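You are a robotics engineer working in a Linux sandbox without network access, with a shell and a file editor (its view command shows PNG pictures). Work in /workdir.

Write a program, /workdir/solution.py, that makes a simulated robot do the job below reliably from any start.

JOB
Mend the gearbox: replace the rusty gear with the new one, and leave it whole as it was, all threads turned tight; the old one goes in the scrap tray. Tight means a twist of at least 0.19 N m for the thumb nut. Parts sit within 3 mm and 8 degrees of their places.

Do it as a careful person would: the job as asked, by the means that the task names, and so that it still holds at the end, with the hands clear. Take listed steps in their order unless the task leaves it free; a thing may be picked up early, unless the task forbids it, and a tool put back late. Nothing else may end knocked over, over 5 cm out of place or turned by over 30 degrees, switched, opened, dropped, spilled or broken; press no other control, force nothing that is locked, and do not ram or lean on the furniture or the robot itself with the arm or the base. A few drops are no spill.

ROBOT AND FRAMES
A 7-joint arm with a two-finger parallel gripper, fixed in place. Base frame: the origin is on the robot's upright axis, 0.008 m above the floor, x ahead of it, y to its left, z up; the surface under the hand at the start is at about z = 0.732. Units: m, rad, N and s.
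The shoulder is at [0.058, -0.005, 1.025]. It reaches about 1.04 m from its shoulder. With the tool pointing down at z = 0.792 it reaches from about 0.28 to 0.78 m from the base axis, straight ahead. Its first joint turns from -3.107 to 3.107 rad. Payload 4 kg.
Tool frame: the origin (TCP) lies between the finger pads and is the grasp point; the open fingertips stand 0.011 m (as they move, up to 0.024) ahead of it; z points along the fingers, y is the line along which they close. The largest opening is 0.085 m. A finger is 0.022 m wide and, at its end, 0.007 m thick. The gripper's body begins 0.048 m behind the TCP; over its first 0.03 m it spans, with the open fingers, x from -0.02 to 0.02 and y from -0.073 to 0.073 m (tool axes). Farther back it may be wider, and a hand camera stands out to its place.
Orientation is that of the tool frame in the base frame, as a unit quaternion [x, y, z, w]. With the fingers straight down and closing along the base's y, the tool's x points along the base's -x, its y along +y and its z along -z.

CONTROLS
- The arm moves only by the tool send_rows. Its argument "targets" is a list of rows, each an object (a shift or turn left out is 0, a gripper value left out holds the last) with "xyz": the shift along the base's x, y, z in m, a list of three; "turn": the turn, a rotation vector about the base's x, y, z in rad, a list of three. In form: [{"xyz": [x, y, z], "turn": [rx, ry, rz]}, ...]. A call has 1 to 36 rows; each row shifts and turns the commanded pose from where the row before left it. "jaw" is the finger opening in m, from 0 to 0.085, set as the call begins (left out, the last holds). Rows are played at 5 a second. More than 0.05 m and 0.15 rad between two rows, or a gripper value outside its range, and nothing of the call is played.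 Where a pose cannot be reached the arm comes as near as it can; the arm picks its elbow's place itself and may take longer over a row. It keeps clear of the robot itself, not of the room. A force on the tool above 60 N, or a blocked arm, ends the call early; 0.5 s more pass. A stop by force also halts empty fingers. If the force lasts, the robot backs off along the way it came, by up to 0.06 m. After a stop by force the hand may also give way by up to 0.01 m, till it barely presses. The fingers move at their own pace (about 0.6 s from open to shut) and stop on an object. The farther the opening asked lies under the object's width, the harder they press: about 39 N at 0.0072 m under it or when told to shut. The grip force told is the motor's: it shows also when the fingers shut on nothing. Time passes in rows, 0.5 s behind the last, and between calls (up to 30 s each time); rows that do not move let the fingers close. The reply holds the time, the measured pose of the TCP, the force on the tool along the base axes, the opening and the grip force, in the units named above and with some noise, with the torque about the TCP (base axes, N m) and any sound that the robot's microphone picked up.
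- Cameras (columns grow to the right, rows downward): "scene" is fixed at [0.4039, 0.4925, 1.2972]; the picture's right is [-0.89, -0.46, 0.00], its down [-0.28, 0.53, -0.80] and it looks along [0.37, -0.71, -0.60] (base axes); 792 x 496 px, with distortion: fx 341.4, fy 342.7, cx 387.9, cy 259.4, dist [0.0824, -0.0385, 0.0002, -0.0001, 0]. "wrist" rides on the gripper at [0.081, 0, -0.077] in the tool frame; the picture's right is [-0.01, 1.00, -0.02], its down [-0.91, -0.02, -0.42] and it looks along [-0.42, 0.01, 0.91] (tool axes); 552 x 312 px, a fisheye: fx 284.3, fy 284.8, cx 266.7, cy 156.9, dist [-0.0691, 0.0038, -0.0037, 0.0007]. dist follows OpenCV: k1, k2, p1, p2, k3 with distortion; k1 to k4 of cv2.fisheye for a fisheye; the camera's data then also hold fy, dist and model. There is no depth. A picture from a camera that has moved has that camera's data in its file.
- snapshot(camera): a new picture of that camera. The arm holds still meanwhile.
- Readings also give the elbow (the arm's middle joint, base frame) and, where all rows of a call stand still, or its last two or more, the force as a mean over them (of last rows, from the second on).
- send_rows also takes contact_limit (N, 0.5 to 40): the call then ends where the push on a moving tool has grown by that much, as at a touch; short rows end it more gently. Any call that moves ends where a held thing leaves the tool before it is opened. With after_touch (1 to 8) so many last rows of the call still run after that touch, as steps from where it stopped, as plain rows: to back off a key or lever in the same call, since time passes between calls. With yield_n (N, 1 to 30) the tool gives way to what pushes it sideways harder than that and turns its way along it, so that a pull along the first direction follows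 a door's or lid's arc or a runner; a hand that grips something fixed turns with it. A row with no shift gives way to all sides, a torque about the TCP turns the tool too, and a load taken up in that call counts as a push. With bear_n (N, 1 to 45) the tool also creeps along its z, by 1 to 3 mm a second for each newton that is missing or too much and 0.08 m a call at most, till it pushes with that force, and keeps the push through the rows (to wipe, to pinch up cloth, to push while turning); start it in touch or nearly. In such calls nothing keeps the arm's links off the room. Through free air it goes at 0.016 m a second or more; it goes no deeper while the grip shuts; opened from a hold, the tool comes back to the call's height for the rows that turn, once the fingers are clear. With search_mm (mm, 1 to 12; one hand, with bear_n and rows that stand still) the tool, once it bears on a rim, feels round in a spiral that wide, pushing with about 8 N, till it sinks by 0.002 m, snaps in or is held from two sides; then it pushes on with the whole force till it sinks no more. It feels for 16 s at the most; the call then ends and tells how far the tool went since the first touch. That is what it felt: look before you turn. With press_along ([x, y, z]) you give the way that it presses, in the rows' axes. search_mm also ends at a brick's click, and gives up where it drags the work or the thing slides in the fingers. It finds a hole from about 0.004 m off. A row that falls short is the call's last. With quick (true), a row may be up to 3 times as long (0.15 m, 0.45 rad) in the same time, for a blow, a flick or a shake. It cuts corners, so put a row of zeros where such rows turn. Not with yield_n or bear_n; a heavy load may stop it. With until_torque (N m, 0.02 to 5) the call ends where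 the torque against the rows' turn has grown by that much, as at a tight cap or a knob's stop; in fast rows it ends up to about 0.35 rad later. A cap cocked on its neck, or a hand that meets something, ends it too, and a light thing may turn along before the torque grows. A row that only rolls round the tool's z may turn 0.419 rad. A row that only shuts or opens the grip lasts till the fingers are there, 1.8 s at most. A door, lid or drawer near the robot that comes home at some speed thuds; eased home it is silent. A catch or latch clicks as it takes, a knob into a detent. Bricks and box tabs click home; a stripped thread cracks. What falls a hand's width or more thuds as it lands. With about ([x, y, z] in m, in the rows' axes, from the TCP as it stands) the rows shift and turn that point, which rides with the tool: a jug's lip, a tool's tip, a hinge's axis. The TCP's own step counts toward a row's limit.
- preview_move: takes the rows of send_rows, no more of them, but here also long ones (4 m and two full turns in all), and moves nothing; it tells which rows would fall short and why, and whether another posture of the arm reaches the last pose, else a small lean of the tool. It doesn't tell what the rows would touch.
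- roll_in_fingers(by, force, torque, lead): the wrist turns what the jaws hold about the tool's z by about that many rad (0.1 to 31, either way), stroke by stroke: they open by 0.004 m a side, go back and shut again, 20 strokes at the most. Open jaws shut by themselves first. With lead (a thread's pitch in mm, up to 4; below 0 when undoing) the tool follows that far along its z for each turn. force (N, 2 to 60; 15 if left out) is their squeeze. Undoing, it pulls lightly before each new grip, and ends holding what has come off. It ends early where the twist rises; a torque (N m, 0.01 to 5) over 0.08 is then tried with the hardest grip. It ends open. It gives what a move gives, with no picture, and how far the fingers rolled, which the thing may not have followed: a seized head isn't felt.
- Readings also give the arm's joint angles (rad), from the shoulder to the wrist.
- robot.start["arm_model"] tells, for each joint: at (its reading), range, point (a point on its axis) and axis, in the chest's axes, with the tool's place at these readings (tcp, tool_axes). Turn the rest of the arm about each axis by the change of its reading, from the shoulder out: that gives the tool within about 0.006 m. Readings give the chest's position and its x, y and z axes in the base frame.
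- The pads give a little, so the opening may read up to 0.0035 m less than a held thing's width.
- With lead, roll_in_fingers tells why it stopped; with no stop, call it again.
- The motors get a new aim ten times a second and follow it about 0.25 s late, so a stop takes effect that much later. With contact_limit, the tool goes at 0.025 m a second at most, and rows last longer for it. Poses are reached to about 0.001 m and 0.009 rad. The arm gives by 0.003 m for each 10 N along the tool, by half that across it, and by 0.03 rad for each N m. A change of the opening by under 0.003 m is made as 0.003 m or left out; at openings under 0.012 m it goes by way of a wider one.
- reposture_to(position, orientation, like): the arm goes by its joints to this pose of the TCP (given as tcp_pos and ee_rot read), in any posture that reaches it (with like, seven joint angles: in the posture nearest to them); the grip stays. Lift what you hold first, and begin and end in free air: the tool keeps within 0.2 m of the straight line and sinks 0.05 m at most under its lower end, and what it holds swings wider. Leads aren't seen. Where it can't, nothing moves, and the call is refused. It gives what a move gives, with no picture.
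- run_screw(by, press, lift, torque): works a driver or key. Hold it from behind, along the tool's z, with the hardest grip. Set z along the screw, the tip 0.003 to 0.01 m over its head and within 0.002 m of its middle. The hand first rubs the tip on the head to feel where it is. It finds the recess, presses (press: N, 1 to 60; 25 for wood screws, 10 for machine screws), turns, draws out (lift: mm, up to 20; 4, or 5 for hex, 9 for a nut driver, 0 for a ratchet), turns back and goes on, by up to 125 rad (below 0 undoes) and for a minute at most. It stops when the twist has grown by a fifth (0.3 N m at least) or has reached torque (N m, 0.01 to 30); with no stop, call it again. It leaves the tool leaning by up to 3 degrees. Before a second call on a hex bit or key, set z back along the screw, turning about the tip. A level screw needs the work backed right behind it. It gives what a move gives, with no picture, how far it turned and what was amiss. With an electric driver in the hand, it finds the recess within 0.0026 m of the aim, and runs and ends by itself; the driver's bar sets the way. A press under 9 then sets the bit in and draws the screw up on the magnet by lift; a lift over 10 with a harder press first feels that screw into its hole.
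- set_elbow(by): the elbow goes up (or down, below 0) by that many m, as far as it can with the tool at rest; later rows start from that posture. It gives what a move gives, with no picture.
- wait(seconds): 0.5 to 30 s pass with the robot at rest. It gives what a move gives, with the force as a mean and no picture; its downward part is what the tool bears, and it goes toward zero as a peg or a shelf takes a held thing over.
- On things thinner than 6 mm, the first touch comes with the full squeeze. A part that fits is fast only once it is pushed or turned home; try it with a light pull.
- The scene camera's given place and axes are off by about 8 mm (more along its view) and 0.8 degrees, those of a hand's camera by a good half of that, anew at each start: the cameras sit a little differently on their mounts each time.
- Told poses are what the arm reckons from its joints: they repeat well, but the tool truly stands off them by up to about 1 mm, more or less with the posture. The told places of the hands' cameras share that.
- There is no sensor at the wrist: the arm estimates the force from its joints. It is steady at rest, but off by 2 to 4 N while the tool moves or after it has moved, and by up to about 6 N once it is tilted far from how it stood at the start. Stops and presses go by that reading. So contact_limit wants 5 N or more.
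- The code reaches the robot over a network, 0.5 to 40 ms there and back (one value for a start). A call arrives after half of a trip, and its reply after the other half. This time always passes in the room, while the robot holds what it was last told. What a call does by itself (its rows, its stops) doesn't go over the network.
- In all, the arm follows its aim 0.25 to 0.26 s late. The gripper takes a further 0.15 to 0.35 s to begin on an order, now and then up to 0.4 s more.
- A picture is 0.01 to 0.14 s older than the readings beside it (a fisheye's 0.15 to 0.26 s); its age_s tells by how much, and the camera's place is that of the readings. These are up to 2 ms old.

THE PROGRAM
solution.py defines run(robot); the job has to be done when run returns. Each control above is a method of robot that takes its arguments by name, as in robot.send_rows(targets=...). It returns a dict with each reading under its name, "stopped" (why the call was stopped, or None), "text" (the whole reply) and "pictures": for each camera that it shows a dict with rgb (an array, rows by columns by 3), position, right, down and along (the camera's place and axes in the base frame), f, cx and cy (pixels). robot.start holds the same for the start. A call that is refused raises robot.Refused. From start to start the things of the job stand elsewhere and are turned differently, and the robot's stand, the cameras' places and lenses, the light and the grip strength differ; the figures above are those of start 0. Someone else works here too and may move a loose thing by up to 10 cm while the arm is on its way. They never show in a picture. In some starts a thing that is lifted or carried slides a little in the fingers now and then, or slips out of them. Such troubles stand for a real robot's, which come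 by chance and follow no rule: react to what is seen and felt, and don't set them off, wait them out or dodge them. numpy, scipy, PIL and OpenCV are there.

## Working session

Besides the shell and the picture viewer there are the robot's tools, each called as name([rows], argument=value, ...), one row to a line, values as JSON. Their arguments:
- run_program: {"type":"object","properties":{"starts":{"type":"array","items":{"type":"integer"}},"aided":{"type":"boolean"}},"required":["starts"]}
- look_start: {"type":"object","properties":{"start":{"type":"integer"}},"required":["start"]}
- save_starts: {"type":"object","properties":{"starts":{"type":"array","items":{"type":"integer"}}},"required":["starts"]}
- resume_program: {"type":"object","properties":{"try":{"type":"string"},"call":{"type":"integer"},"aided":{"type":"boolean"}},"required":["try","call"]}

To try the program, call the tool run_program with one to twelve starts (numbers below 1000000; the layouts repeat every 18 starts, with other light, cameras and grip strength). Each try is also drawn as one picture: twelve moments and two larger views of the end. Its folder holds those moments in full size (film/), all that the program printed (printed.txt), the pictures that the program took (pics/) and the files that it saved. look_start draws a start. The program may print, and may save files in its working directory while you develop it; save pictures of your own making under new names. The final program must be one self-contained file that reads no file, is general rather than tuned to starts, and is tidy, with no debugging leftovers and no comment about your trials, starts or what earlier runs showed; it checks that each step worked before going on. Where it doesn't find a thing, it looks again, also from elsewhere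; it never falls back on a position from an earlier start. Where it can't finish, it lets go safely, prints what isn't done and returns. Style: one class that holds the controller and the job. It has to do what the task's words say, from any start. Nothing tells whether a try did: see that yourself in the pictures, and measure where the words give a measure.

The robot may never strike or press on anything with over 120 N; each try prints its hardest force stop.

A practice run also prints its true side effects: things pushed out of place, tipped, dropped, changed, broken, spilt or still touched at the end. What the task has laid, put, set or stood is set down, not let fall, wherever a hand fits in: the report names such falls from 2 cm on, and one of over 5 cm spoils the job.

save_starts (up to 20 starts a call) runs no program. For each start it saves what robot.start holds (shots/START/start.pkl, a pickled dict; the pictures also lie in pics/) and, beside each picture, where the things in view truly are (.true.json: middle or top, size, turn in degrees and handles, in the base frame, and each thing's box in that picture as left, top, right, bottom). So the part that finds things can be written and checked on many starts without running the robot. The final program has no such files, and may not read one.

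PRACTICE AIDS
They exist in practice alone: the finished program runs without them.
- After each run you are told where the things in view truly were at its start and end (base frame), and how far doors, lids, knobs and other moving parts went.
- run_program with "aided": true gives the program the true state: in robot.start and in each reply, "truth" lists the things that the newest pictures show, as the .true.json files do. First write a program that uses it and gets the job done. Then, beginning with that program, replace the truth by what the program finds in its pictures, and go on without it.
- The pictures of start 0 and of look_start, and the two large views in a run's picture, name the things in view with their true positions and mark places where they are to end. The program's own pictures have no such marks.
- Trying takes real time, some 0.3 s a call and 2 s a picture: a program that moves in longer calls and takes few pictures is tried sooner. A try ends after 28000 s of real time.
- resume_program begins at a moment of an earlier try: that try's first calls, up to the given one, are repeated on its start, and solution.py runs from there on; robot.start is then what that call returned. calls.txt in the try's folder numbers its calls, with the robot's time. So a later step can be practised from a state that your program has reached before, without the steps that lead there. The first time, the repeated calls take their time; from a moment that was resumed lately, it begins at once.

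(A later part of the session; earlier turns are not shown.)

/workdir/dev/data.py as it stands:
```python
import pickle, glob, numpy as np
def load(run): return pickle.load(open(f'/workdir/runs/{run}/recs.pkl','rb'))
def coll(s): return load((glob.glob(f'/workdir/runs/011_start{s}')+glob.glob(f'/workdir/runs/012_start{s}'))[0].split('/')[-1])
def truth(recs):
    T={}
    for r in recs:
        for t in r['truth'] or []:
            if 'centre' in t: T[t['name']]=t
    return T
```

```bash
cd /workdir; cat src/vision.py
```

```text
"""Mends the gearbox: nuts, cover and rod off, rusty gear to the scrap tray, new gear in, all back on.

Everything is found with the wrist camera, by fitting outline models of the parts to edges in its pictures.
Poses are 4 x 4 matrices. A part's frame has z up and its origin at the part's foot. The hand's frame lies at
the TCP, with z pointing back along the fingers and the camera on its -x side.
"""
import itertools
import math
import re
from types import SimpleNamespace as Record

import cv2
import numpy as np
from scipy.spatial.transform import Rotation

MM = 0.001
UP = np.array([0.0, 0.0, 1.0])


# ---------------------------------------------------------------------------------------------------- poses

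def frame(at=(0, 0, 0), yaw=0.0, lean=0.0):
    pose = np.eye(4)
    pose[:3, :3] = Rotation.from_euler('ZY', [yaw, lean]).as_matrix()
    pose[:3, 3] = at
    return pose


def nudge(step):
    """The pose for a shift and a rotation vector, given as six numbers."""
    pose = frame(step[:3])
    pose[:3, :3] = Rotation.from_rotvec(step[3:]).as_matrix()
    return pose


def offset(start, end):
    """The six numbers that nudge one pose into another."""
    pose = np.linalg.inv(start) @ end
    return np.r_[pose[:3, 3], Rotation.from_matrix(pose[:3, :3]).as_rotvec()]


def raised(pose, by):
    return frame(by * UP) @ pose


def turned(pose, pivot, turn):
    """A pose turned about a point by a rotation vector."""
    return nudge(np.r_[pivot, turn]) @ frame(-pivot) @ pose


def placed(pose, points):
    return points @ pose[:3, :3].T + pose[:3, 3]


def placed_each(poses, points):
    return points @ poses[:, :3, :3].transpose(0, 2, 1) + poses[:, None, :3, 3]


def in_batches(function, poses):
    return np.concatenate([function(poses[first:first + 2000]) for first in range(0, len(poses), 2000)])


def yaw_of(pose):
    return math.atan2(-pose[0, 1], pose[1, 1])


def tilt_of(pose):
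    return math.acos(np.clip(pose[2, 2], -1, 1))


def wrap(angle):
    return (angle + math.pi) % (2 * math.pi) - math.pi


def apart(a, b):
    """The horizontal distance between two poses."""
    return math.hypot(*(a[:2, 3] - b[:2, 3]))


# ---------------------------------------------------------------------------------------------------- models

def arc(x, radii, height, middle, half):
    """Level points at the radii from (x, 0), up to an angle to either side of a middle one."""
    return [(x + radius * math.cos(angle), radius * math.sin(angle), height)
            for radius in radii for angle in middle + np.linspace(-half, half, 5)]


def disc(x, y, radius, low, high, edges='t', hole=False):
    """An upright cylinder, in mm. Its edges: top (t), top with dark beyond (d), the same but chamfered (c), top from
    afar (f), bottom (b), bottom from underneath only (u) and bottom except from underneath (s)."""
    angles = np.linspace(0, 2 * math.pi, max(16, round(3.5 * radius)), endpoint=False)
    out = np.c_[np.cos(angles), np.sin(angles)]
    return Record(rim=([x, y] + radius * out) * MM, out=out, low=low * MM, high=high * MM, edges=edges, hole=hole,
                  covers=lambda p: np.hypot(p[..., 0] - x * MM, p[..., 1] - y * MM) < radius * MM)


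def box(x0, x1, y0, y1, low, high, edges='t', hole=False):
    """An upright box, in mm."""
    corners = np.array([[x0, y0], [x1, y0], [x1, y1], [x0, y1]], float)
    rim, out = [], []
    for a, b in zip(corners, np.roll(corners, -1, axis=0)):
        length = np.linalg.norm(b - a)
        along, margin = (b - a) / length, min(4, length / 4)
        for s in np.linspace(margin, length - margin, max(2, round(length / 3.5))):
            rim.append(a + s * along)
            out.append([along[1], -along[0]])
    middle, half = corners.mean(axis=0) * MM, np.ptp(corners, axis=0) / 2 * MM
    return Record(rim=np.array(rim) * MM, out=np.array(out), low=low * MM, high=high * MM, edges=edges, hole=hole,
                  covers=lambda p: (abs(p[..., 0] - middle[0]) < half[0]) & (abs(p[..., 1] - middle[1]) < half[1]))


def teeth(count, radius, high):
    """A gear's teeth, in mm, which show as dark radial lines (l)."""
    angles = (np.arange(count) + 0.5) * 2 * math.pi / count
    radial = np.c_[np.cos(angles), np.sin(angles)]
    return Record(rim=radius * radial * MM, out=radial[:, ::-1] * [-1, 1], low=high * MM, high=high * MM, edges='l',
                  hole=False, covers=lambda p: False)


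def model(solids, base=None, lift=0.0, **facts):
    """A part made of solids (a hole cuts those listed before it), maybe standing at lift on a base part."""
    def fills(points):
        local = points - lift * UP
        filled = np.zeros(points.shape[:-1], bool)
        for s in solids:
            here = s.covers(local) & (local[..., 2] > s.low) & (local[..., 2] <= s.high)
            filled = filled & ~here if s.hole else filled | here
        return filled | base.fills(points) if base else filled

    def summit(points):
        height = np.full(points.shape[:-1], -1.0)
        for s in solids:
            height = np.where(s.covers(points), s.low if s.hole else np.maximum(height, s.high), height)
        return height

    rows = [base.outline] if base else []
    for s in solids:
        for edge in s.edges:
            each = np.ones(len(s.rim))
            rows.append(np.c_[s.rim, each * (lift + (s.low if edge in 'bus' else s.high)), -s.out if s.hole else s.out,
                              0 * each, each * ord(edge), each * (s.high - s.low)])
    outline = np.vstack(rows)
    points, out, facing = outline[:, :3], outline[:, 3:6], np.where(np.isin(outline[:, 6:7], list(b'bus')), -UP, UP)
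    bare = (fills(points - 0.2 * MM * (out + facing)) & ~fills(points + 0.6 * MM * out - 0.2 * MM * facing)
            & ~fills(points + 0.4 * MM * (facing - out))) | (outline[:, 6] == ord('l'))
    outline, points, out, facing, kind = outline[bare], points[bare], out[bare], facing[bare], outline[bare, 6]
    hull = np.array([(*point, height) for s in solids if not s.hole for point in s.rim for height in (s.low, s.high)])
    return Record(fills=fills, summit=summit, hull=hull, outline=outline, points=points, out=out, facing=facing,
                  along=np.cross(facing, out), core=points - 1.4 * MM * (out + facing), wall=outline[:, 7],
                  top=facing[:, 2] > 0, line=kind == ord('l'), rough=kind == ord('f'), chamfer=kind == ord('c'),
                  dark=np.isin(kind, list(b'dc')), under=kind == ord('u'), side=kind == ord('s'),
                  **{'tint': None, 'turns': [0.0], 'lean': 1.05, **facts})


def pinch(x, z, back, width, opening, across=None):
    """A way to grip a part, in mm: about a point, with the TCP so far back, on a round face or along a direction."""
    return Record(at=np.array([x, 0, z]) * MM, tcp=np.array([x, 0, z + back]) * MM, back=back * MM, width=width * MM,
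                  opening=opening * MM, across=across)


def purple(lab):
    return np.clip((np.minimum(lab[..., 1], lab[..., 1] - 1.5 * lab[..., 2] - 6) - 4) / 10, 0, 1)


def red(lab):
    return np.clip((lab[..., 1] - 0.35 * abs(lab[..., 2] - 15) - 0.2 * lab[..., 0] - 8) / 10, 0, 1)


def grey(lab):
    return np.clip(1.5 - np.hypot(lab[..., 1], lab[..., 2]) / 12, 0, 1) * np.clip((60 - lab[..., 0]) / 30, 0, 1)


TOOTH = math.radians(12)
STUDS = ((-40, -50), (40, 50))
COVER_SOLIDS = [box(-79, 69, -40, 40, 0, 3.2, 'tb'), disc(5, 0, 16.8, 3, 16), disc(5, 0, 4.6, 16, 19),
                disc(-57, 0, 12, 3, 8.3, ''), disc(-57, 0, 7.2, -1, 8.3, hole=True),
                *[disc(x, y, 11, 0, 3.2, 'tb') for x, y in STUDS],
                *[disc(x, y, 3.5, -1, 3.2, hole=True) for x, y in STUDS]]

# tint: the colour of the face at that height; turns: the yaws to try in a search; room: the free radius that the
# part needs on the table; lean: how far the hand can lean back, camera up, as it sets the part down; pinches: the
# first is for fitting the part, the others for when it has fallen awkwardly.
OPEN_CASE = model([box(-100, 100, -65, 65, 0, 8, 'tb'), box(-79, 69, -39.7, 39.7, 8, 42.5),
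                   box(-75.2, 65.2, -36.3, 36.3, 10, 42.5, hole=True), disc(-57, 0, 5.9, 10, 58.6),
                   disc(-57, 0, 12, 10, 27, ''), disc(-20, 0, 4, 10, 39, ''), box(22, 108, -8, 8, 16, 27, ''),
                   *[disc(x, y, 10.5, 8, 42.3) for x, y in STUDS], *[disc(x, y, 2.5, 42, 60.7) for x, y in STUDS]])
SHUT_CASE = model(COVER_SOLIDS, OPEN_CASE, 42.5 * MM, tint=purple, face=45.7 * MM, turns=np.radians(range(0, 360, 4)))
COVER = model(COVER_SOLIDS, tint=purple, face=3.2 * MM, turns=np.radians(range(0, 360, 3)), room=0.1,
              pinches=[pinch(5, 11, 19.5, 33.2, 48)])
NUT = model([disc(0, 0, 7, 0, 6, 's'), disc(0, 0, 13, 6, 15, 'tb'), disc(0, 0, 3.2, 0, 15, 'db', hole=True)],
            room=0.055, pinches=[pinch(0, 10.5, 16.5, 25.4, 36)])
ROD = model([disc(0, 0, 20, 0, 8, 'tb'), box(15, 42, -4.5, 4.5, 0, 8), disc(46, 0, 8.6, 0, 8, 'tb'),
             disc(0, 0, 16, -1, 8, hole=True), disc(46, 0, 4.7, -1, 8, hole=True)],
            turns=np.radians(range(0, 360, 4)), room=0.075,
            pinches=[pinch(0, 4, 21, 39.6, 44), pinch(0, 4, 21, 39.6, 52), pinch(46, 4, 22, 17, 27),
                     pinch(0, 4, 24, 8, 26, UP), pinch(17.3, 4, 13, 74.5, 84, np.array([1.0, 0, 0]))])
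GEAR = model([disc(0, 0, 25.5, 0, 7, 'f'), disc(0, 0, 24, 0, 8, ''), disc(0, 0, 24, -0.5, 0, 'u'), teeth(30, 26.7, 4.5),
              disc(6, 0, 14.7, 8, 16.9, 'c'), disc(6, 0, 13.7, 8, 17.9, ''),
              disc(0, 0, 6.7, -0.5, 17.9, 'du', hole=True)],
             tint=grey, face=7 * MM, turns=np.radians(range(0, 360, 15)), room=0.06, lean=1.25,
             pinches=[pinch(6, 13.5, 20, 30.1, 38), pinch(0, 4, 18, 53, 66)])
RUSTY_GEAR = model([disc(0, 0, 25.5, 0, 7, 'f'), disc(0, 0, 24, 0, 8), disc(0, 0, 24, -0.5, 0, 'u'),
                    disc(6, 0, 15, 8, 17.9), disc(0, 0, 6.45, -0.5, 17.9, 'tu', hole=True)],
                   turns=GEAR.turns, room=GEAR.room, pinches=GEAR.pinches)
WASHER = model([disc(0, 0, 15, 0, 3, 'tb'), disc(0, 0, 4.4, 0, 3, hole=True)], room=0.055,
               pinches=[pinch(0, 2, 22, 29.8, 38)])
BUSH = model([disc(0, 0, 6.4, 0, 20, 'tb'), disc(0, 0, 4.4, 0, 20, 'tb', hole=True)], room=0.05,
             pinches=[pinch(0, 10, 20, 12.4, 24)])
TRAY = model([box(-54.8, 54.8, -54.8, 54.8, 0, 25, 'tb'), box(-52, 52, -52, 52, 3, 25, '', hole=True)], tint=red,
             face=3 * MM, turns=np.radians(range(0, 90, 4)))


def fingertip(opening):
    """How far the fingertips stand ahead of the TCP."""
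    return np.interp(opening / MM, [8, 26, 36, 56, 70, 85], [25, 24.4, 23.6, 20.5, 17, 11.5]) * MM


# ---------------------------------------------------------------------------------------------------- pictures

def make_view(picture, hand, opening):
    """A wrist picture with the told poses of the camera and the hand."""
    eye = frame(picture['position'])
    eye[:3, :3] = Rotation.from_matrix(np.array([picture[k] for k in ('right', 'down', 'along')]).T).as_matrix()
    rgb = np.asarray(picture['rgb'], np.float32) / 255
    lab = cv2.cvtColor(rgb, cv2.COLOR_RGB2Lab)
    return Record(rgb=rgb, lab=lab, eye=eye, hand=hand, opening=opening, dist=np.array(picture['dist']),
                  focal=np.array([picture['f'], picture['fy']]), centre=np.array([picture['cx'], picture['cy']]))


def project(view, mount, points):
    """Fisheye pixels of points. The mount takes the camera's told pose to its true one."""
    eye = view.eye @ mount
    local = (points - eye[:3, 3]) @ eye[:3, :3]
    radial = np.maximum(np.hypot(local[..., 0], local[..., 1]), 1e-9)
    angle = np.arctan2(radial, local[..., 2])
    bent = np.where(angle < 1.3, angle * np.polyval([*view.dist[::-1], 1], angle ** 2), 10)
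    return view.centre + view.focal * (bent / radial)[..., None] * local[..., :2]


def sample(image, pixels, how=cv2.INTER_LINEAR):
    pixels = pixels.astype(np.float32)
    return cv2.remap(image, pixels[..., 0], pixels[..., 1], how)


def clear_pixels(view, mount):
    """1 where the picture shows the room, 0 at its rim and on the fingers."""
    mask = np.zeros(view.lab.shape[:2], np.float32)
    cv2.circle(mask, tuple(view.centre.round().astype(int).tolist()), 275, 1, -1)
    mask[:3] = mask[-3:] = mask[:, :3] = mask[:, -3:] = 0
    half, tip = view.opening / 2 / MM, -fingertip(view.opening) / MM
    for side in (-1, 1):
        for depth, inner, outer, low, high in ((12, -0.5, 9, -1, 38), (12, 6, 16, 12, 45), (19, 8, 55, 40, 60)):
            corners = itertools.product((-depth, depth), (side * (half + inner), side * (half + outer)),
                                        (tip + low, tip + high))
            pixels = project(view, mount, placed(view.hand, np.array(list(corners)) * MM))
            cv2.fillConvexPoly(mask, cv2.convexHull(pixels.round().astype(np.int32)), 0)
    return mask


def grain(lab, blur):
    """Edge direction at each pixel, as a vector of twice its angle that is shorter for faint edges."""
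    lab = lab * np.float32([1, 1.5, 1.5])
    gx, gy = cv2.Sobel(lab, -1, 1, 0, scale=1 / 8), cv2.Sobel(lab, -1, 0, 1, scale=1 / 8)
    xx, yy, xy = (gx * gx).sum(-1), (gy * gy).sum(-1), (gx * gy).sum(-1)
    return cv2.GaussianBlur(np.dstack([xx - yy, 2 * xy]) / (xx + yy + 6)[..., None], (0, 0), blur)


def curved(lab):
    """0 where the pixels lie on long straight edges, else 1."""
    field, pixels = grain(lab, 2.0), np.dstack(np.meshgrid(*map(np.arange, lab.shape[1::-1])))
    angle, strength = np.arctan2(field[..., 1], field[..., 0]) / 2, (field ** 2).sum(-1) + 1e-4
    along = np.dstack([-np.sin(angle), np.cos(angle)])
    runs_on = [np.min([(sample(field, pixels + sign * far * along) * field).sum(-1) for far in (12, 24, 36)], axis=0)
               for sign in (-1, 1)]
    return np.clip(1.5 - 2.5 * np.max(runs_on, axis=0) / strength, 0, 1)


def likeness(view, colours):
    """From 0 to 1, how much commoner each pixel's hue is among the colours than in the picture."""
    def hues(rgb):
        log = np.log(rgb + 0.03)
        return ((log[..., ::2] - log[..., 1:2]) * 25 + 50).clip(0, 99).astype(int) @ [100, 1]

    def shares(bins, blur):
        return cv2.GaussianBlur(np.bincount(bins.ravel(), minlength=10000).reshape(100, 100) / bins.size, (0, 0), blur)

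    pixels = hues(cv2.GaussianBlur(view.rgb, (0, 0), 0.8))
    own, common = shares(hues(colours), 2.5).ravel()[pixels], shares(pixels, 0.8).ravel()[pixels]
    return (own / (own + common)).astype(np.float32)


def brassy(view, mount, pose, points, plain):
    """The share of some points that look like brass, dull or glaring, beside plain ones; all in mm from the pose."""
    colours, reference = (sample(view.lab, project(view, mount, placed(pose, np.array(p) * MM))[None])[0]
                          for p in (points, plain))
    lighter, _, yellower = (colours - np.median(reference, axis=0)).T
    return ((lighter > 15) | (yellower > np.where(lighter > -8, 6, 12))).mean()


def doubled(direction):
    x, y = direction[..., 0], direction[..., 1]
< truncated lines 302-330 >
... best_yaw = np.full(grid.shape[:2], -1.0), np.zeros(grid.shape[:2])
    for yaw in part.turns if turns is None else turns:
        score, turn = 0, frame(yaw=yaw)
        for level, field in zip(levels, fields):
            kernel = np.zeros((*window.shape[:2], 2), np.float32)
            x, y = (placed(turn, part.points[level])[:, :2] / cell).round().astype(int).T + middle
            np.add.at(kernel, (y, x), doubled(placed(turn, part.out[level])) / (heights >= 0).sum())
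            score = score + sum(cv2.filter2D(field[..., k], -1, kernel[..., k]) for k in (0, 1))
        if part.tint:
            face = part.fills(placed(turn.T, window) + (part.face - 0.2 * MM) * UP).astype(np.float32)
            fringe = cv2.dilate(face, np.ones((3, 3)), iterations=round(0.012 / cell)) - face
            score = score + 0.5 * cv2.filter2D(tint, -1, face / face.sum() - fringe / fringe.sum())
        best_yaw[score > best] = yaw
        best = np.maximum(best, score)
    best[abs(grid - centre).max(-1) > span] = -1
    found = []
    while len(found) < count and best.max() > 0:
        peak = np.unravel_index(best.argmax(), best.shape)
        found.append(frame(grid[peak], best_yaw[peak]))
        best[np.linalg.norm(grid - grid[peak], axis=-1) < 0.015] = -1
    return found


def visible(part, view, mount, pose, others):
    """Which points of a part's outline a picture shows as edges of their own."""
    points, eye = placed(pose, part.points), (view.eye @ mount)[:3, 3]
    out, facing = part.out @ pose[:3, :3].T, part.facing @ pose[:3, :3].T
    distance = np.linalg.norm(eye - points, axis=1)
    rays = (eye - points) / distance[:, None]
    wall = (out * rays).sum(1) * part.wall / distance * view.focal[0]
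    face = (facing * rays).sum(1)
    shown = np.where(face > 0, (wall < 0.3) | (wall > 4) | part.dark, (wall > 0.3) & ~part.under)
    shown &= ~part.rough & ~(part.side & (face > 0.6))
    shown &= sample(clear_pixels(view, mount), project(view, mount, points)[None])[0] > 0.99
    steps = np.r_[0.8, np.arange(2, 12, 1.5), np.arange(12, 100, 2.5)][:, None] * MM
    sight = (points + 0.3 * MM * (out + facing))[:, None] + rays[:, None] * steps
    for body, where in [(part, pose), *others]:
        shown &= ~body.fills(placed(np.linalg.inv(where), sight)).any(1)
    return shown


def image_normals(part, view, mount, pose, shown):
    pixels = project(view, mount, placed(pose, part.points[shown]))
    along = project(view, mount, placed(pose, part.points[shown] + 0.1 * MM * part.along[shown])) - pixels
    along /= np.linalg.norm(along, axis=-1, keepdims=True) + 1e-12
    return pixels, along[:, ::-1] * [-1, 1]


def match(part, view, mount, pose, shown, reach):
    """Finds, within reach pixels across each shown outline point, the edge that belongs to it."""
    pixels, normals = image_normals(part, view, mount, pose, shown)
    across = np.arange(-reach - 2.5, reach + 2.6, 0.5)
    stride = np.where(part.line[shown], 1.1 * MM * view.focal[0] / np.linalg.norm((view.eye - pose)[:3, 3]), 1)
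    line = pixels[:, None] + across[:, None] * (stride[:, None] * normals)[:, None]
    profile = sum(sample(view.lab, line + k * normals[:, None, ::-1] * [1, -1], cv2.INTER_CUBIC) for k in (-1, 0, 1))
    change = (profile[:, 6:-2] - profile[:, 2:-6]) * [1, 1.5, 1.5] / 6
    slope = np.linalg.norm(change, axis=-1) * ~(part.dark[shown, None] & (change[..., 0] > 0))
    trough = np.maximum(profile[:, 8:, 0] + profile[:, :-8, 0] - 2 * profile[:, 4:-4, 0], 0) / 8
    signal = np.where(part.line[shown, None], trough, slope)
    before, here, after, across = signal[:, :-2], signal[:, 1:-1], signal[:, 2:], across[5:-5]
    peak = (here >= before) & (here > after)
    merit = peak * np.minimum(here, 8 + 0.2 * here) * np.exp(-0.5 * (across / reach) ** 2)
    pick = np.arange(len(pixels)), merit.argmax(1)
    curve = np.minimum(before[pick] - 2 * here[pick] + after[pick], -1e-6)
    strength = np.where(merit[pick] > 0, here[pick], 0)
    miss = np.where(strength > 0, across[pick[1]] + 0.25 * (before[pick] - after[pick]) / curve, 0)
    chamfer = part.chamfer[shown] & (strength > 2)
    if chamfer.sum() > 12:
        miss[chamfer] -= np.linalg.lstsq(np.c_[normals, np.ones(len(miss))][chamfer], miss[chamfer], rcond=0.2)[0][2]
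    return Record(view=view, points=part.points[shown], pixels=pixels + (miss * stride)[:, None] * normals,
                  normals=normals, weights=np.clip(strength / 6, 0, 1) / np.hypot(1, 4 * miss / reach),
                  hits=(strength > 2) & (abs(miss) < 1))


def solve(matches, anchor, spread, pose, mount, mount_spread=None):
    """One least-squares step for a pose, known to the spread about the anchor, and maybe for the mount."""
    def unpack(x):
        return anchor @ nudge(x[:6]), mount if mount_spread is None else nudge(x[6:])

    def misses(x):
        where, camera = unpack(x)
        return np.concatenate([((project(m.view, camera, placed(where, m.points)) - m.pixels) * m.normals).sum(1)
                               * m.weights for m in matches] + [x / spreads])

    x, spreads = offset(anchor, pose), np.array(spread, float)
    if mount_spread is not None:
        x, spreads = np.r_[x, offset(np.eye(4), mount)], np.r_[spreads, mount_spread]
    now = misses(x)
    slopes = np.array([misses(x + 1e-6 * unit) - now for unit in np.eye(len(x))]).T / 1e-6
    return unpack(x - np.linalg.lstsq(slopes, now, rcond=None)[0])


def fit(part, views, mount, anchor, spread, others=(), reaches=(6, 5, 4, 3, 3, 3, 2, 2), mount_spread=None, least=0.0):
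    """Refines a pose on the pictures' edges. Its quality is the share of the shown outline that lies on edges, where
    at least so much of the outline counts as shown."""
    pose, hits = anchor, np.zeros(0)
    for k, reach in enumerate(reaches):
        if k % 3 == 0:
            shown = [visible(part, view, mount, pose, others) & ~(part.line & (reach > 3)) for view in views]
        matches = [match(part, view, mount, pose, s, reach) for view, s in zip(views, shown) if s.any()]
        if not matches:
            break
        pose, mount = solve(matches, anchor, spread, pose, mount, mount_spread)
        hits = np.concatenate([m.hits for m in matches])
    expected = max(len(hits), 30, len(views) * least * len(part.points))
    return Record(pose=pose, mount=mount, quality=hits.sum() / expected)


def agreement(part, views, mount, poses, blur):
    """For each of many poses, how well the part's outline agrees with the pictures' edges."""
    some = np.flatnonzero(~part.line)[::max(1, round(len(part.points) / 50))]
    points, along, scores = part.points[some], part.along[some], 0

    def score(batch):
        rays = (view.eye[:3, 3] - batch[:, None, :3, 3]) @ batch[:, :3, :3] - points
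        shown = ((rays * part.out[some]).sum(-1) > 0) & ~part.under[some] | ((rays[..., 2] > 0) == part.top[some])
        pixels, ahead = (project(view, mount, placed_each(batch, p)) for p in (points, points + 0.1 * MM * along))
        return -((sample(field, pixels) * doubled(ahead - pixels)).sum(-1) * shown).sum(1)

    for view in views:
        mask = clear_pixels(view, mount) * (1 if part is COVER else curved(view.lab))
        field = grain(view.lab, blur) * mask[..., None]
        scores = scores + in_batches(score, poses)
    return scores


def coloured(part, views, mount, poses):
    """For each of many poses, from 0 to 1, how far the part lies on pixels that are like it."""
    core, shares = part.core[::len(part.core) // 16], 0

    def share(batch):
        return sample(like_and_seen, project(view, mount, placed_each(batch, core))).mean(1)

    for view in views:
        clear = clear_pixels(view, mount)
        like_and_seen = np.dstack([view.like * clear, clear])
        shares = shares + in_batches(share, poses)
    return shares[:, 0] / np.maximum(shares[:, 1], len(views) / 2)


def spread(level, height, tilt, yaw):
    """How well a pose is known beforehand, from mm and degrees."""
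    return np.r_[np.array([level, level, height]) * MM, np.radians([tilt, tilt, yaw])]


def best_of(fits):
    return max(fits, key=lambda f: f.quality, default=Record(pose=np.eye(4), quality=0))


def resting(part, views, mount, guess, others, table):
    """The pose of a loose part near a guess: upright, unless it clearly leans."""
    if tilt_of(guess) > 0.35:
        return fit(part, views, mount, guess, spread(1.5, 1.5, 3, 3), others)
    upright, shifts, height = frame(guess[:3, 3], yaw_of(guess)), [np.zeros(3)], 0.7
    if part is GEAR and len(views) > 1:     # it may lie on its board, which takes two pictures to tell
        ray = (views[0].eye @ mount)[:3, 3] - placed(upright, part.pinches[0].at)
        shifts, height = [ray / ray[2] * (table + foot * MM - guess[2, 3]) for foot in (0, 5, 10)], 2
    flat = best_of(fit(part, views, mount, frame(shift) @ upright @ frame(yaw=turn), spread(3, height, 0.05, 10),
                       others) for shift in shifts for turn in (0, -TOOTH, TOOTH)[:len(part.turns)])
    if part is TRAY or not 0.2 < flat.quality < 0.9:
        return flat
    top = placed(flat.pose, part.points[:, 2].max() * UP)
    leans = [turned(flat.pose, top, 0.17 * np.array([math.cos(a), math.sin(a), 0])) for a in np.arange(6) * math.pi / 3]
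    fits = (fit(part, views, mount, pose, spread(3, 4, 5, 10), others) for pose in [guess, *leans])
    leaning = best_of(f for f in fits if has_room(part, f.pose, others, table - MM))
    return leaning if leaning.quality > flat.quality + 0.08 and tilt_of(leaning.pose) > 0.06 else flat


def relief(bodies, centre):
    """A function that tells the height of the table, or of the bodies on it, under points near a centre."""
    cell = 1.5 * MM
    grid = level_grid(centre, 0.3, cell)
    heights = np.max([grid[..., 2]] + [pose[2, 3] + body.summit(placed(np.linalg.inv(pose), grid))
                                       for body, pose in bodies], axis=0)

    def ground(points):
        cells = ((points - grid[0, 0]) / cell).round().astype(int).clip(0, len(grid) - 1)
        return heights[cells[..., 1], cells[..., 0]]
    return ground


def has_room(part, pose, others, table):
    """Whether a part could be at a pose without sinking into the table or other bodies."""
    core = placed(pose, part.core)
    sunk = [core[:, 2] < table - MM] + [body.fills(placed(np.linalg.inv(where), core)) for body, where in others]
    return np.any(sunk, axis=0).mean() < 0.15


def tumbled(part, views, mount, guess, ground):
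    """Likely poses of a part that fell about a guess and may lie any way up, by a random search that narrows."""
    random, middle, back = np.random.default_rng(0), frame(part.pinches[0].at), frame(-part.pinches[0].at)
    poses, core = (guess @ middle)[None], part.core[::3] - middle[:3, 3]

    def support(batch):
        points = placed_each(batch, core)
        heights = ground(points)
        lowest = np.arange(len(batch)), (heights - points[..., 2]).argmax(1)
        return np.c_[heights[lowest], heights[lowest] - points[lowest][:, 2] + MM]

    for count, shift, turn, blur, keep in ((150000, 0.1, 2.0, 2.5, 400), (60000, 0.006, 1.0, 1.8, 100),
                                           (30000, 0.003, 0.4, 1.2, 30), (15000, 0.0015, 0.15, 1.0, 12)):
        poses = poses[np.arange(count) % len(poses)]
        steps = random.normal(size=(2, count, 3)) * random.uniform(0.05, 1, (2, count, 1))
        poses[:, :3, 3] += shift * steps[0] * [1, 1, min(1, 0.02 / shift)]
        poses[:, :3, :3] = Rotation.from_rotvec(turn * steps[1]).as_matrix() @ poses[:, :3, :3]
        under, sunk = in_batches(support, poses).T
        poses[:, 2, 3] += np.where((random.random(count) < 0.6) | (sunk > 0) & (shift > 0.01), sunk, 0)
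        steady = np.exp((under - poses[:, 2, 3]) / 0.1)
        merit = steady * coloured(part, views, mount, poses @ back).clip(0, 0.8) ** 2
        likely = np.argsort(-merit)[:min(count // 2, 40000)]
        merit = merit[likely] * agreement(part, views, mount, poses[likely] @ back, blur)
        poses = poses[likely[np.argsort(-merit)[:count // 10]]]
        kinds = np.c_[poses[:, :2, 3] / 0.012, poses[:, :3, 2] / 0.7, poses[:, :3, 0] * (len(part.turns) > 1)].round()
        poses = poses[np.sort(np.unique(kinds, axis=0, return_index=True)[1])[:keep]]
    return poses @ back


MOUNT_SPREAD = np.r_[[4 * MM] * 3, [0.005] * 3]


def calibrate(views, guess):
    """The shut case's pose and the camera's mount, from pictures taken all round the hand's axis."""
    def settle(view, about, heights, flips):
        turns = [yaw_of(about) + flip + math.radians(d) for flip in flips for d in range(-6, 7, 2)]
        fits = [fit(SHUT_CASE, [view], np.eye(4), start, spread(10, 10, 1, 5)) for height in heights
                for start in sweep(SHUT_CASE, [view], np.eye(4), about[:3, 3] + height * UP, 0.04, 0.002, turns)]
        return best_of(fits)

    first = settle(views[0], guess, np.arange(-0.032, 0.033, 0.008), (0, math.pi))
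    alone = [settle(view, first.pose, (-0.003, 0.003), (0,)) for view in views]
    best = max(alone, key=lambda f: f.quality)
    pose = anchor = frame(best.pose[:3, 3], yaw_of(best.pose))
    mount, loose = np.eye(4), spread(20, 10, 0.01, 10)
    matches = [match(SHUT_CASE, view, mount, f.pose, visible(SHUT_CASE, view, mount, f.pose, ()), 2)
               for view, f in zip(views, alone) if f.quality > 0.8 * best.quality > 0]
    for _ in range(3 if matches else 0):
        pose, mount = solve(matches, anchor, loose, pose, mount, MOUNT_SPREAD)
    return fit(SHUT_CASE, views, mount, pose, loose, mount_spread=MOUNT_SPREAD)


def bare_table(views, mount, centre, span, cell):
    """A level grid about the case, and where on it the pictures show the table's own colour, unbroken."""
    grid = level_grid(centre, span, cell)
    ring = abs(np.linalg.norm(grid - centre, axis=-1) - 0.17) < 0.05
    total, weights = 0, 1e-9
    for view in views:
        pixels = project(view, mount, grid)
        seen = cv2.erode(sample(clear_pixels(view, mount), pixels), np.ones((3, 3))) > 0.99
        if (seen & ring).sum() < 0.15 * ring.sum():
            continue
        colour = np.log(sample(cv2.GaussianBlur(view.rgb, (0, 0), 2), pixels) + 0.03)
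        light = colour.mean(-1, keepdims=True)
        colour = np.dstack([(colour - light) / 0.13, light / 0.6])
        odd = np.linalg.norm(colour - np.median(colour[seen & ring], axis=0), axis=-1)
        odd += np.hypot(*np.gradient(light[..., 0])) / 0.15
        ray = view.eye[:3, 3] - grid
        weight = seen * (ray[..., 2] / (ray ** 2).sum(-1)) ** 4
        total, weights = total + weight * np.minimum(odd, 3), weights + weight
    bare = ((total / weights < 1.3) & (weights > 1e-6)).astype(np.uint8)
    labels = cv2.connectedComponents(cv2.morphologyEx(bare, cv2.MORPH_OPEN, np.ones((3, 3))), connectivity=4)[1]
    return grid, np.isin(labels, np.nonzero(np.bincount(labels[ring]) > 0.1 * ring.sum())[0]) & (labels > 0)
```

```bash
cd /workdir; grep -n 'screw_down\|tighten\| roll ' runs/047_start118/log.txt | cut -c1-330
```

```text
339:[140 385]    PLAN new gear 38 roll -2.09 tilt 0.0 pinch [0.0, 0.0, -20.0]
350:[142 395]    PLAN new gear 38 roll -2.09 tilt 0.0 pinch [-0.0, -0.0, -20.0]
409:[157 428]    PLAN rod 44 roll 1.33 tilt 0.0 pinch [-0.0, -0.0, -21.0]
420:[159 437]    PLAN rod 44 roll 1.33 tilt 0.0 pinch [-0.0, 0.0, -21.0]
471:[174 466]    PLAN cover 48 roll 1.37 tilt 0.0 pinch [-0.0, -0.0, -19.5]
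482:[176 472]    PLAN cover 48 roll 1.37 tilt 0.0 pinch [0.0, 0.0, -19.5]
530:[191 500]    PLAN first nut 36 roll -0.0 tilt 0.0 pinch [-0.0, 0.0, -16.5]
559:[201 518]  >screw_down ['first nut'] 
624:[238 649]    roll 0 {'by': 16, 'lead': 1.0, 'torque': 0.35} p [504.4, 138.5, 810.3] aimerr [-1.0, -0.3, -1.8] f [0.0, -0.5, 0.5] tz -0.05 w 0.0382 j3,7 0.094 -0.892 fingers rolled: 7.924 strokes: 5 stopped: the twist at the wrist rose to the torque asked for
635:[244 657]    <screw_down True
647:[246 659]    PLAN second nut 36 roll 0.0 tilt 0.0 pinch [-0.0, -0.0, -16.5]
677:[257 679]  >screw_down ['second nut'] 
751:[299 859]    roll 0 {'by': 16, 'lead': 1.0, 'torque': 0.35} p [603.9, 56.8, 813.0] aimerr [0.5, -0.8, -0.1] f [0.0, -1.2, 0.9] tz -0.11 w 0.0392 j3,7 1.632 -3.081 fingers rolled: 4.555 strokes: 10
752:[300 892]    roll 0 {'by': 16, 'lead': 1.0, 'torque': 0.35} p [603.9, 56.8, 813.2] aimerr [0.0, 0.0, 0.2] f [0.3, -1.3, 0.8] tz 0.05 w 0.0252 j3,7 1.648 -3.081 fingers rolled: 0.035 strokes: 5 stopped: the arm has no room for the strokes
758:[305 902]    <screw_down False
827:[342 1029]  >screw_down ['second nut'] 
901:[384 1167]    roll 0 {'by': 16, 'lead': 1.0, 'torque': 0.35} p [603.2, 57.4, 813.4] aimerr [-0.0, -0.2, 0.1] f [0.9, -0.4, -0.9] tz -0.05 w 0.0385 j3,7 0.223 -1.625 fingers rolled: 4.835 strokes: 6 stopped: the twist at the wrist rose to the torque asked for
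912:[390 1176]    <screw_down True
```

```bash
cd /workdir; grep -n 'scrap\|sight\|HUNT\|locate' runs/047_start115/log.txt | cut -c1-200 | tail -50; cat dev/k.py
```

```text
33:[28 67] >sight ['tray'] 
37:[28 67]    <sight True
40:[30 71] >sight ['new gear'] 
44:[30 71]    <sight True
94:[62 188]  >sight ['first nut'] 
96:[62 188]    <sight True
146:[93 307]  >sight ['second nut'] 
148:[93 307]    <sight True
179:[107 333]  >sight ['cover'] 
183:[107 333]    <sight True
222:[121 364]   >locate ['rod'] 
230:[127 378]    HUNT rod 0.91 [471.8, 65.7, 749.3] tilt 0 [([0.472, 0.064, 0.75], 0)]
267:[140 411]  >sight ['rod'] 
271:[140 411]    <sight True
351:[156 448]  >scrap [] old gear
359:[158 452]   >sight ['tray'] old gear
363:[158 452]    <sight True
368:[162 461]  >locate ['tray'] 
371:[164 466]   >sight ['tray'] 
375:[164 466]    <sight True
376:[164 466]  >sight ['old gear'] 
413:[164 466]    <sight False
414:[164 466]  >locate ['old gear'] 
417:[166 469]   >sight ['old gear'] 
454:[166 469]    <sight False
460:[170 482]    HUNT old gear 0.54 [685.2, -252.7, 754.1] tilt 0 [([0.685, -0.252, 0.759], 0)]
463:[172 492]   >sight ['old gear'] 
507:[172 492]    <sight False
513:[176 505]    HUNT old gear 0.53 [684.5, -252.7, 753.9] tilt 0 [([0.685, -0.252, 0.759], 0)]
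516:[178 515]   >sight ['old gear'] 
567:[178 515]    <sight False
573:[182 528]    HUNT old gear 0.57 [685.5, -252.8, 754.6] tilt 0 [([0.685, -0.252, 0.759], 0)]
581:[188 550]    HUNT old gear 0.46 [684.7, -252.8, 753.7] tilt 0 [([0.685, -0.252, 0.759], 0)]
584:[190 562]   >sight ['old gear'] 
635:[190 562]    <sight False
641:[194 576]    HUNT old gear 0.45 [685.2, -252.8, 754.1] tilt 0 [([0.685, -0.252, 0.759], 0)]
644:[196 586]   >sight ['old gear'] 
681:[196 586]    <sight False
687:[200 599]    HUNT old gear 0.2 [605.1, -249.8, 785.3] tilt 95 [([0.685, -0.252, 0.759], 0)]
690:[202 609]   >sight ['old gear'] 
734:[202 609]    <sight False
740:[206 622]    HUNT old gear 0.39 [648.7, -212.7, 780.3] tilt 129 [([0.685, -0.252, 0.759], 0)]
741:[206 622] !locate RuntimeError('the old gear is not to be seen')
from vt import *
ims=[]
for a in sys.argv[1:]:
    run,*idx=a.split(':'); R=load(run)
    for i in idx: ims.append(np.asarray(R[int(i)]['pic']['rgb']).astype(np.uint8))
sheet(ims,3)
```

```bash
cd /workdir; sed -n 351,460p runs/047_start115/log.txt | cut -c1-170 | awk 'NR<34 || NR>100'; cd dev; python3 - <<'E'
from vt import *
R=load('047_start115')
print([(i,r['call'],r['tag']) for i,r in enumerate(R) if 150<r['call']<175])
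E
```

```text
[156 448]  >scrap [] old gear
[157 452]    send 16 {} p [684.5, -257.5, 840.4] aimerr [0.0, -0.2, -0.9] f [-1.4, 0.5, -0.5] tz -0.04 w 0.0301 j3,7 -0.185 1.644 
[158 452]   snap 37
[158 452]   >see_held [] old gear
[158 452]      fit RUSTY 1 q 0.8 d [-0.8, 0.0, 0.1, -0.0, -0.1, 1.3] at [685.7, -252.1, 803.8]
[158 452]      fit RUSTY 1 q 0.57 d [-1.0, -0.6, 2.6, -1.4, -2.2, 0.5] at [685.5, -250.5, 799.9]
[158 452]    in hand [1.9, -0.1, -3.3, 0.2, -2.3, 2.5]
[158 452]    <see_held True
[158 452]   >sight ['tray'] old gear
[158 452]      fit TRAY 1 q 0.92 d [-0.3, 0.3, -2.1, 0.0, 0.0, -0.1] at [685.3, -252.8, 742.8]
[158 452]      fit TRAY 1 q 0.28 d [-0.0, 0.3, 0.1, -0.0, 0.0, 2.3] at [685.5, -252.6, 745.1]
[158 452]      fit TRAY 1 q 0.28 d [-0.1, 0.4, -0.0, -0.0, -0.0, -3.6] at [685.3, -252.8, 744.9]
[158 452]    <sight True
[159 454]    send 5 {} p [683.7, -258.7, 818.9] aimerr [-0.1, -0.5, -0.1] f [-0.2, -1.0, -2.4] tz -0.06 w 0.0301 j3,7 -0.187 1.639 
[160 458]    send 16 {'contact_limit': 6} p [683.9, -258.4, 783.9] aimerr [0.1, -0.2, 4.9] f [-0.9, -1.4, 1.5] tz 0.03 w 0.0301 j3,7 -0.185 1.637 stopped in row 16: TOUCH
[161 459]    send 1 {'jaw': 0.038} p [683.9, -258.4, 783.9] aimerr [0.1, -0.2, 0.0] f [-1.5, -0.7, 1.4] tz 0.02 w 0.0384 j3,7 -0.185 1.646 
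[162 461]    send 6 {} p [683.9, -258.5, 814.7] aimerr [0.1, -0.3, 0.8] f [-0.4, -2.0, -1.6] tz -0.12 w 0.0384 j3,7 -0.188 1.648 
[162 461]  >locate ['tray'] 
[163 466]    send 20 {'jaw': 0.085} p [684.5, -253.0, 892.7] aimerr [-0.8, -0.2, -0.1] f [0.4, -0.5, -1.2] tz -0.07 w 0.0853 j3,7 0.127 0.042 
[164 466]   snap 38
[164 466]   >sight ['tray'] 
[164 466]      fit TRAY 1 q 0.98 d [0.5, -0.6, 2.5, 0.0, 0.0, 0.1] at [686.0, -252.8, 745.4]
[164 466]      fit TRAY 1 q 0.32 d [-0.2, -0.2, -0.1, 0.0, -0.0, 3.8] at [685.3, -253.1, 742.8]
[164 466]      fit TRAY 1 q 0.34 d [0.2, 0.5, -0.2, -0.0, 0.0, -4.9] at [684.9, -252.5, 742.6]
[164 466]    <sight True
[164 466]  >sight ['old gear'] 
[164 466]      fit RUSTY 1 q 0.89 d [-1.3, -2.2, 0.5, -0.0, 0.0, 10.7] at [683.6, -251.1, 746.3]
[164 466]      fit RUSTY 1 q 0.92 d [-0.8, -2.3, 0.5, -0.0, 0.0, 21.5] at [683.7, -251.1, 746.4]
[164 466]      fit RUSTY 1 q 0.87 d [-1.7, -2.0, 0.4, -0.0, 0.0, -0.1] at [683.5, -251.0, 746.3]
[164 466]      fit RUSTY 1 q 0.91 d [0.4, -0.7, 0.5, -0.0, 0.0, 11.7] at [683.6, -251.0, 746.3]
[164 466]      fit RUSTY 1 q 0.91 d [0.5, -0.6, 0.5, -0.0, 0.0, 22.4] at [683.7, -251.0, 746.4]
[164 466]      fit RUSTY 1 q 0.87 d [0.2, -0.9, 0.4, -0.0, 0.0, 0.9] at [683.5, -251.0, 746.2]
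[164 466]      fit RUSTY 1 q 0.32 d [-0.0, -0.9, 0.0, 0.0, 0.0, -4.2] at [732.4, -242.7, 745.9]
[166 469]      fit RUSTY 1 q 0.37 d [-1.3, 0.0, 0.8, 1.5, 6.6, 3.9] at [669.6, -257.7, 746.8]
[166 469]      fit RUSTY 1 q 0.27 d [-1.1, 0.6, -0.3, 2.5, 2.3, -2.7] at [672.8, -255.8, 745.5]
[166 469]      fit RUSTY 1 q 0.31 d [-0.7, -0.1, 0.8, 0.4, 2.8, -2.2] at [672.8, -253.7, 746.7]
[166 469]    <sight False
[166 469]   >hunt ['old gear'] 
[167 475]    send 18 {} p [685.6, -253.2, 906.2] aimerr [0.2, -0.4, 0.5] f [0.1, 0.0, -1.0] tz -0.11 w 0.0853 j3,7 0.445 -1.861 
[168 475]   snap 40
[169 482]    send 32 {} p [685.3, -253.0, 906.7] aimerr [-0.1, -0.2, 1.0] f [-0.8, -0.5, -0.4] tz -0.05 w 0.0853 j3,7 -0.204 1.93 
[170 482]   snap 41
[170 482]    HUNT old gear 0.54 [685.2, -252.7, 754.1] tilt 0 [([0.685, -0.252, 0.759], 0)]
[(35, 151, 'bush_clings'), (36, 156, 'draw_off_shaft'), (37, 158, 'scrap'), (38, 164, 'locate'), (39, 166, 'locate'), (40, 168, 'hunt'), (41, 170, 'hunt'), (42, 172, 'locate'), (43, 174, 'hunt')]
```

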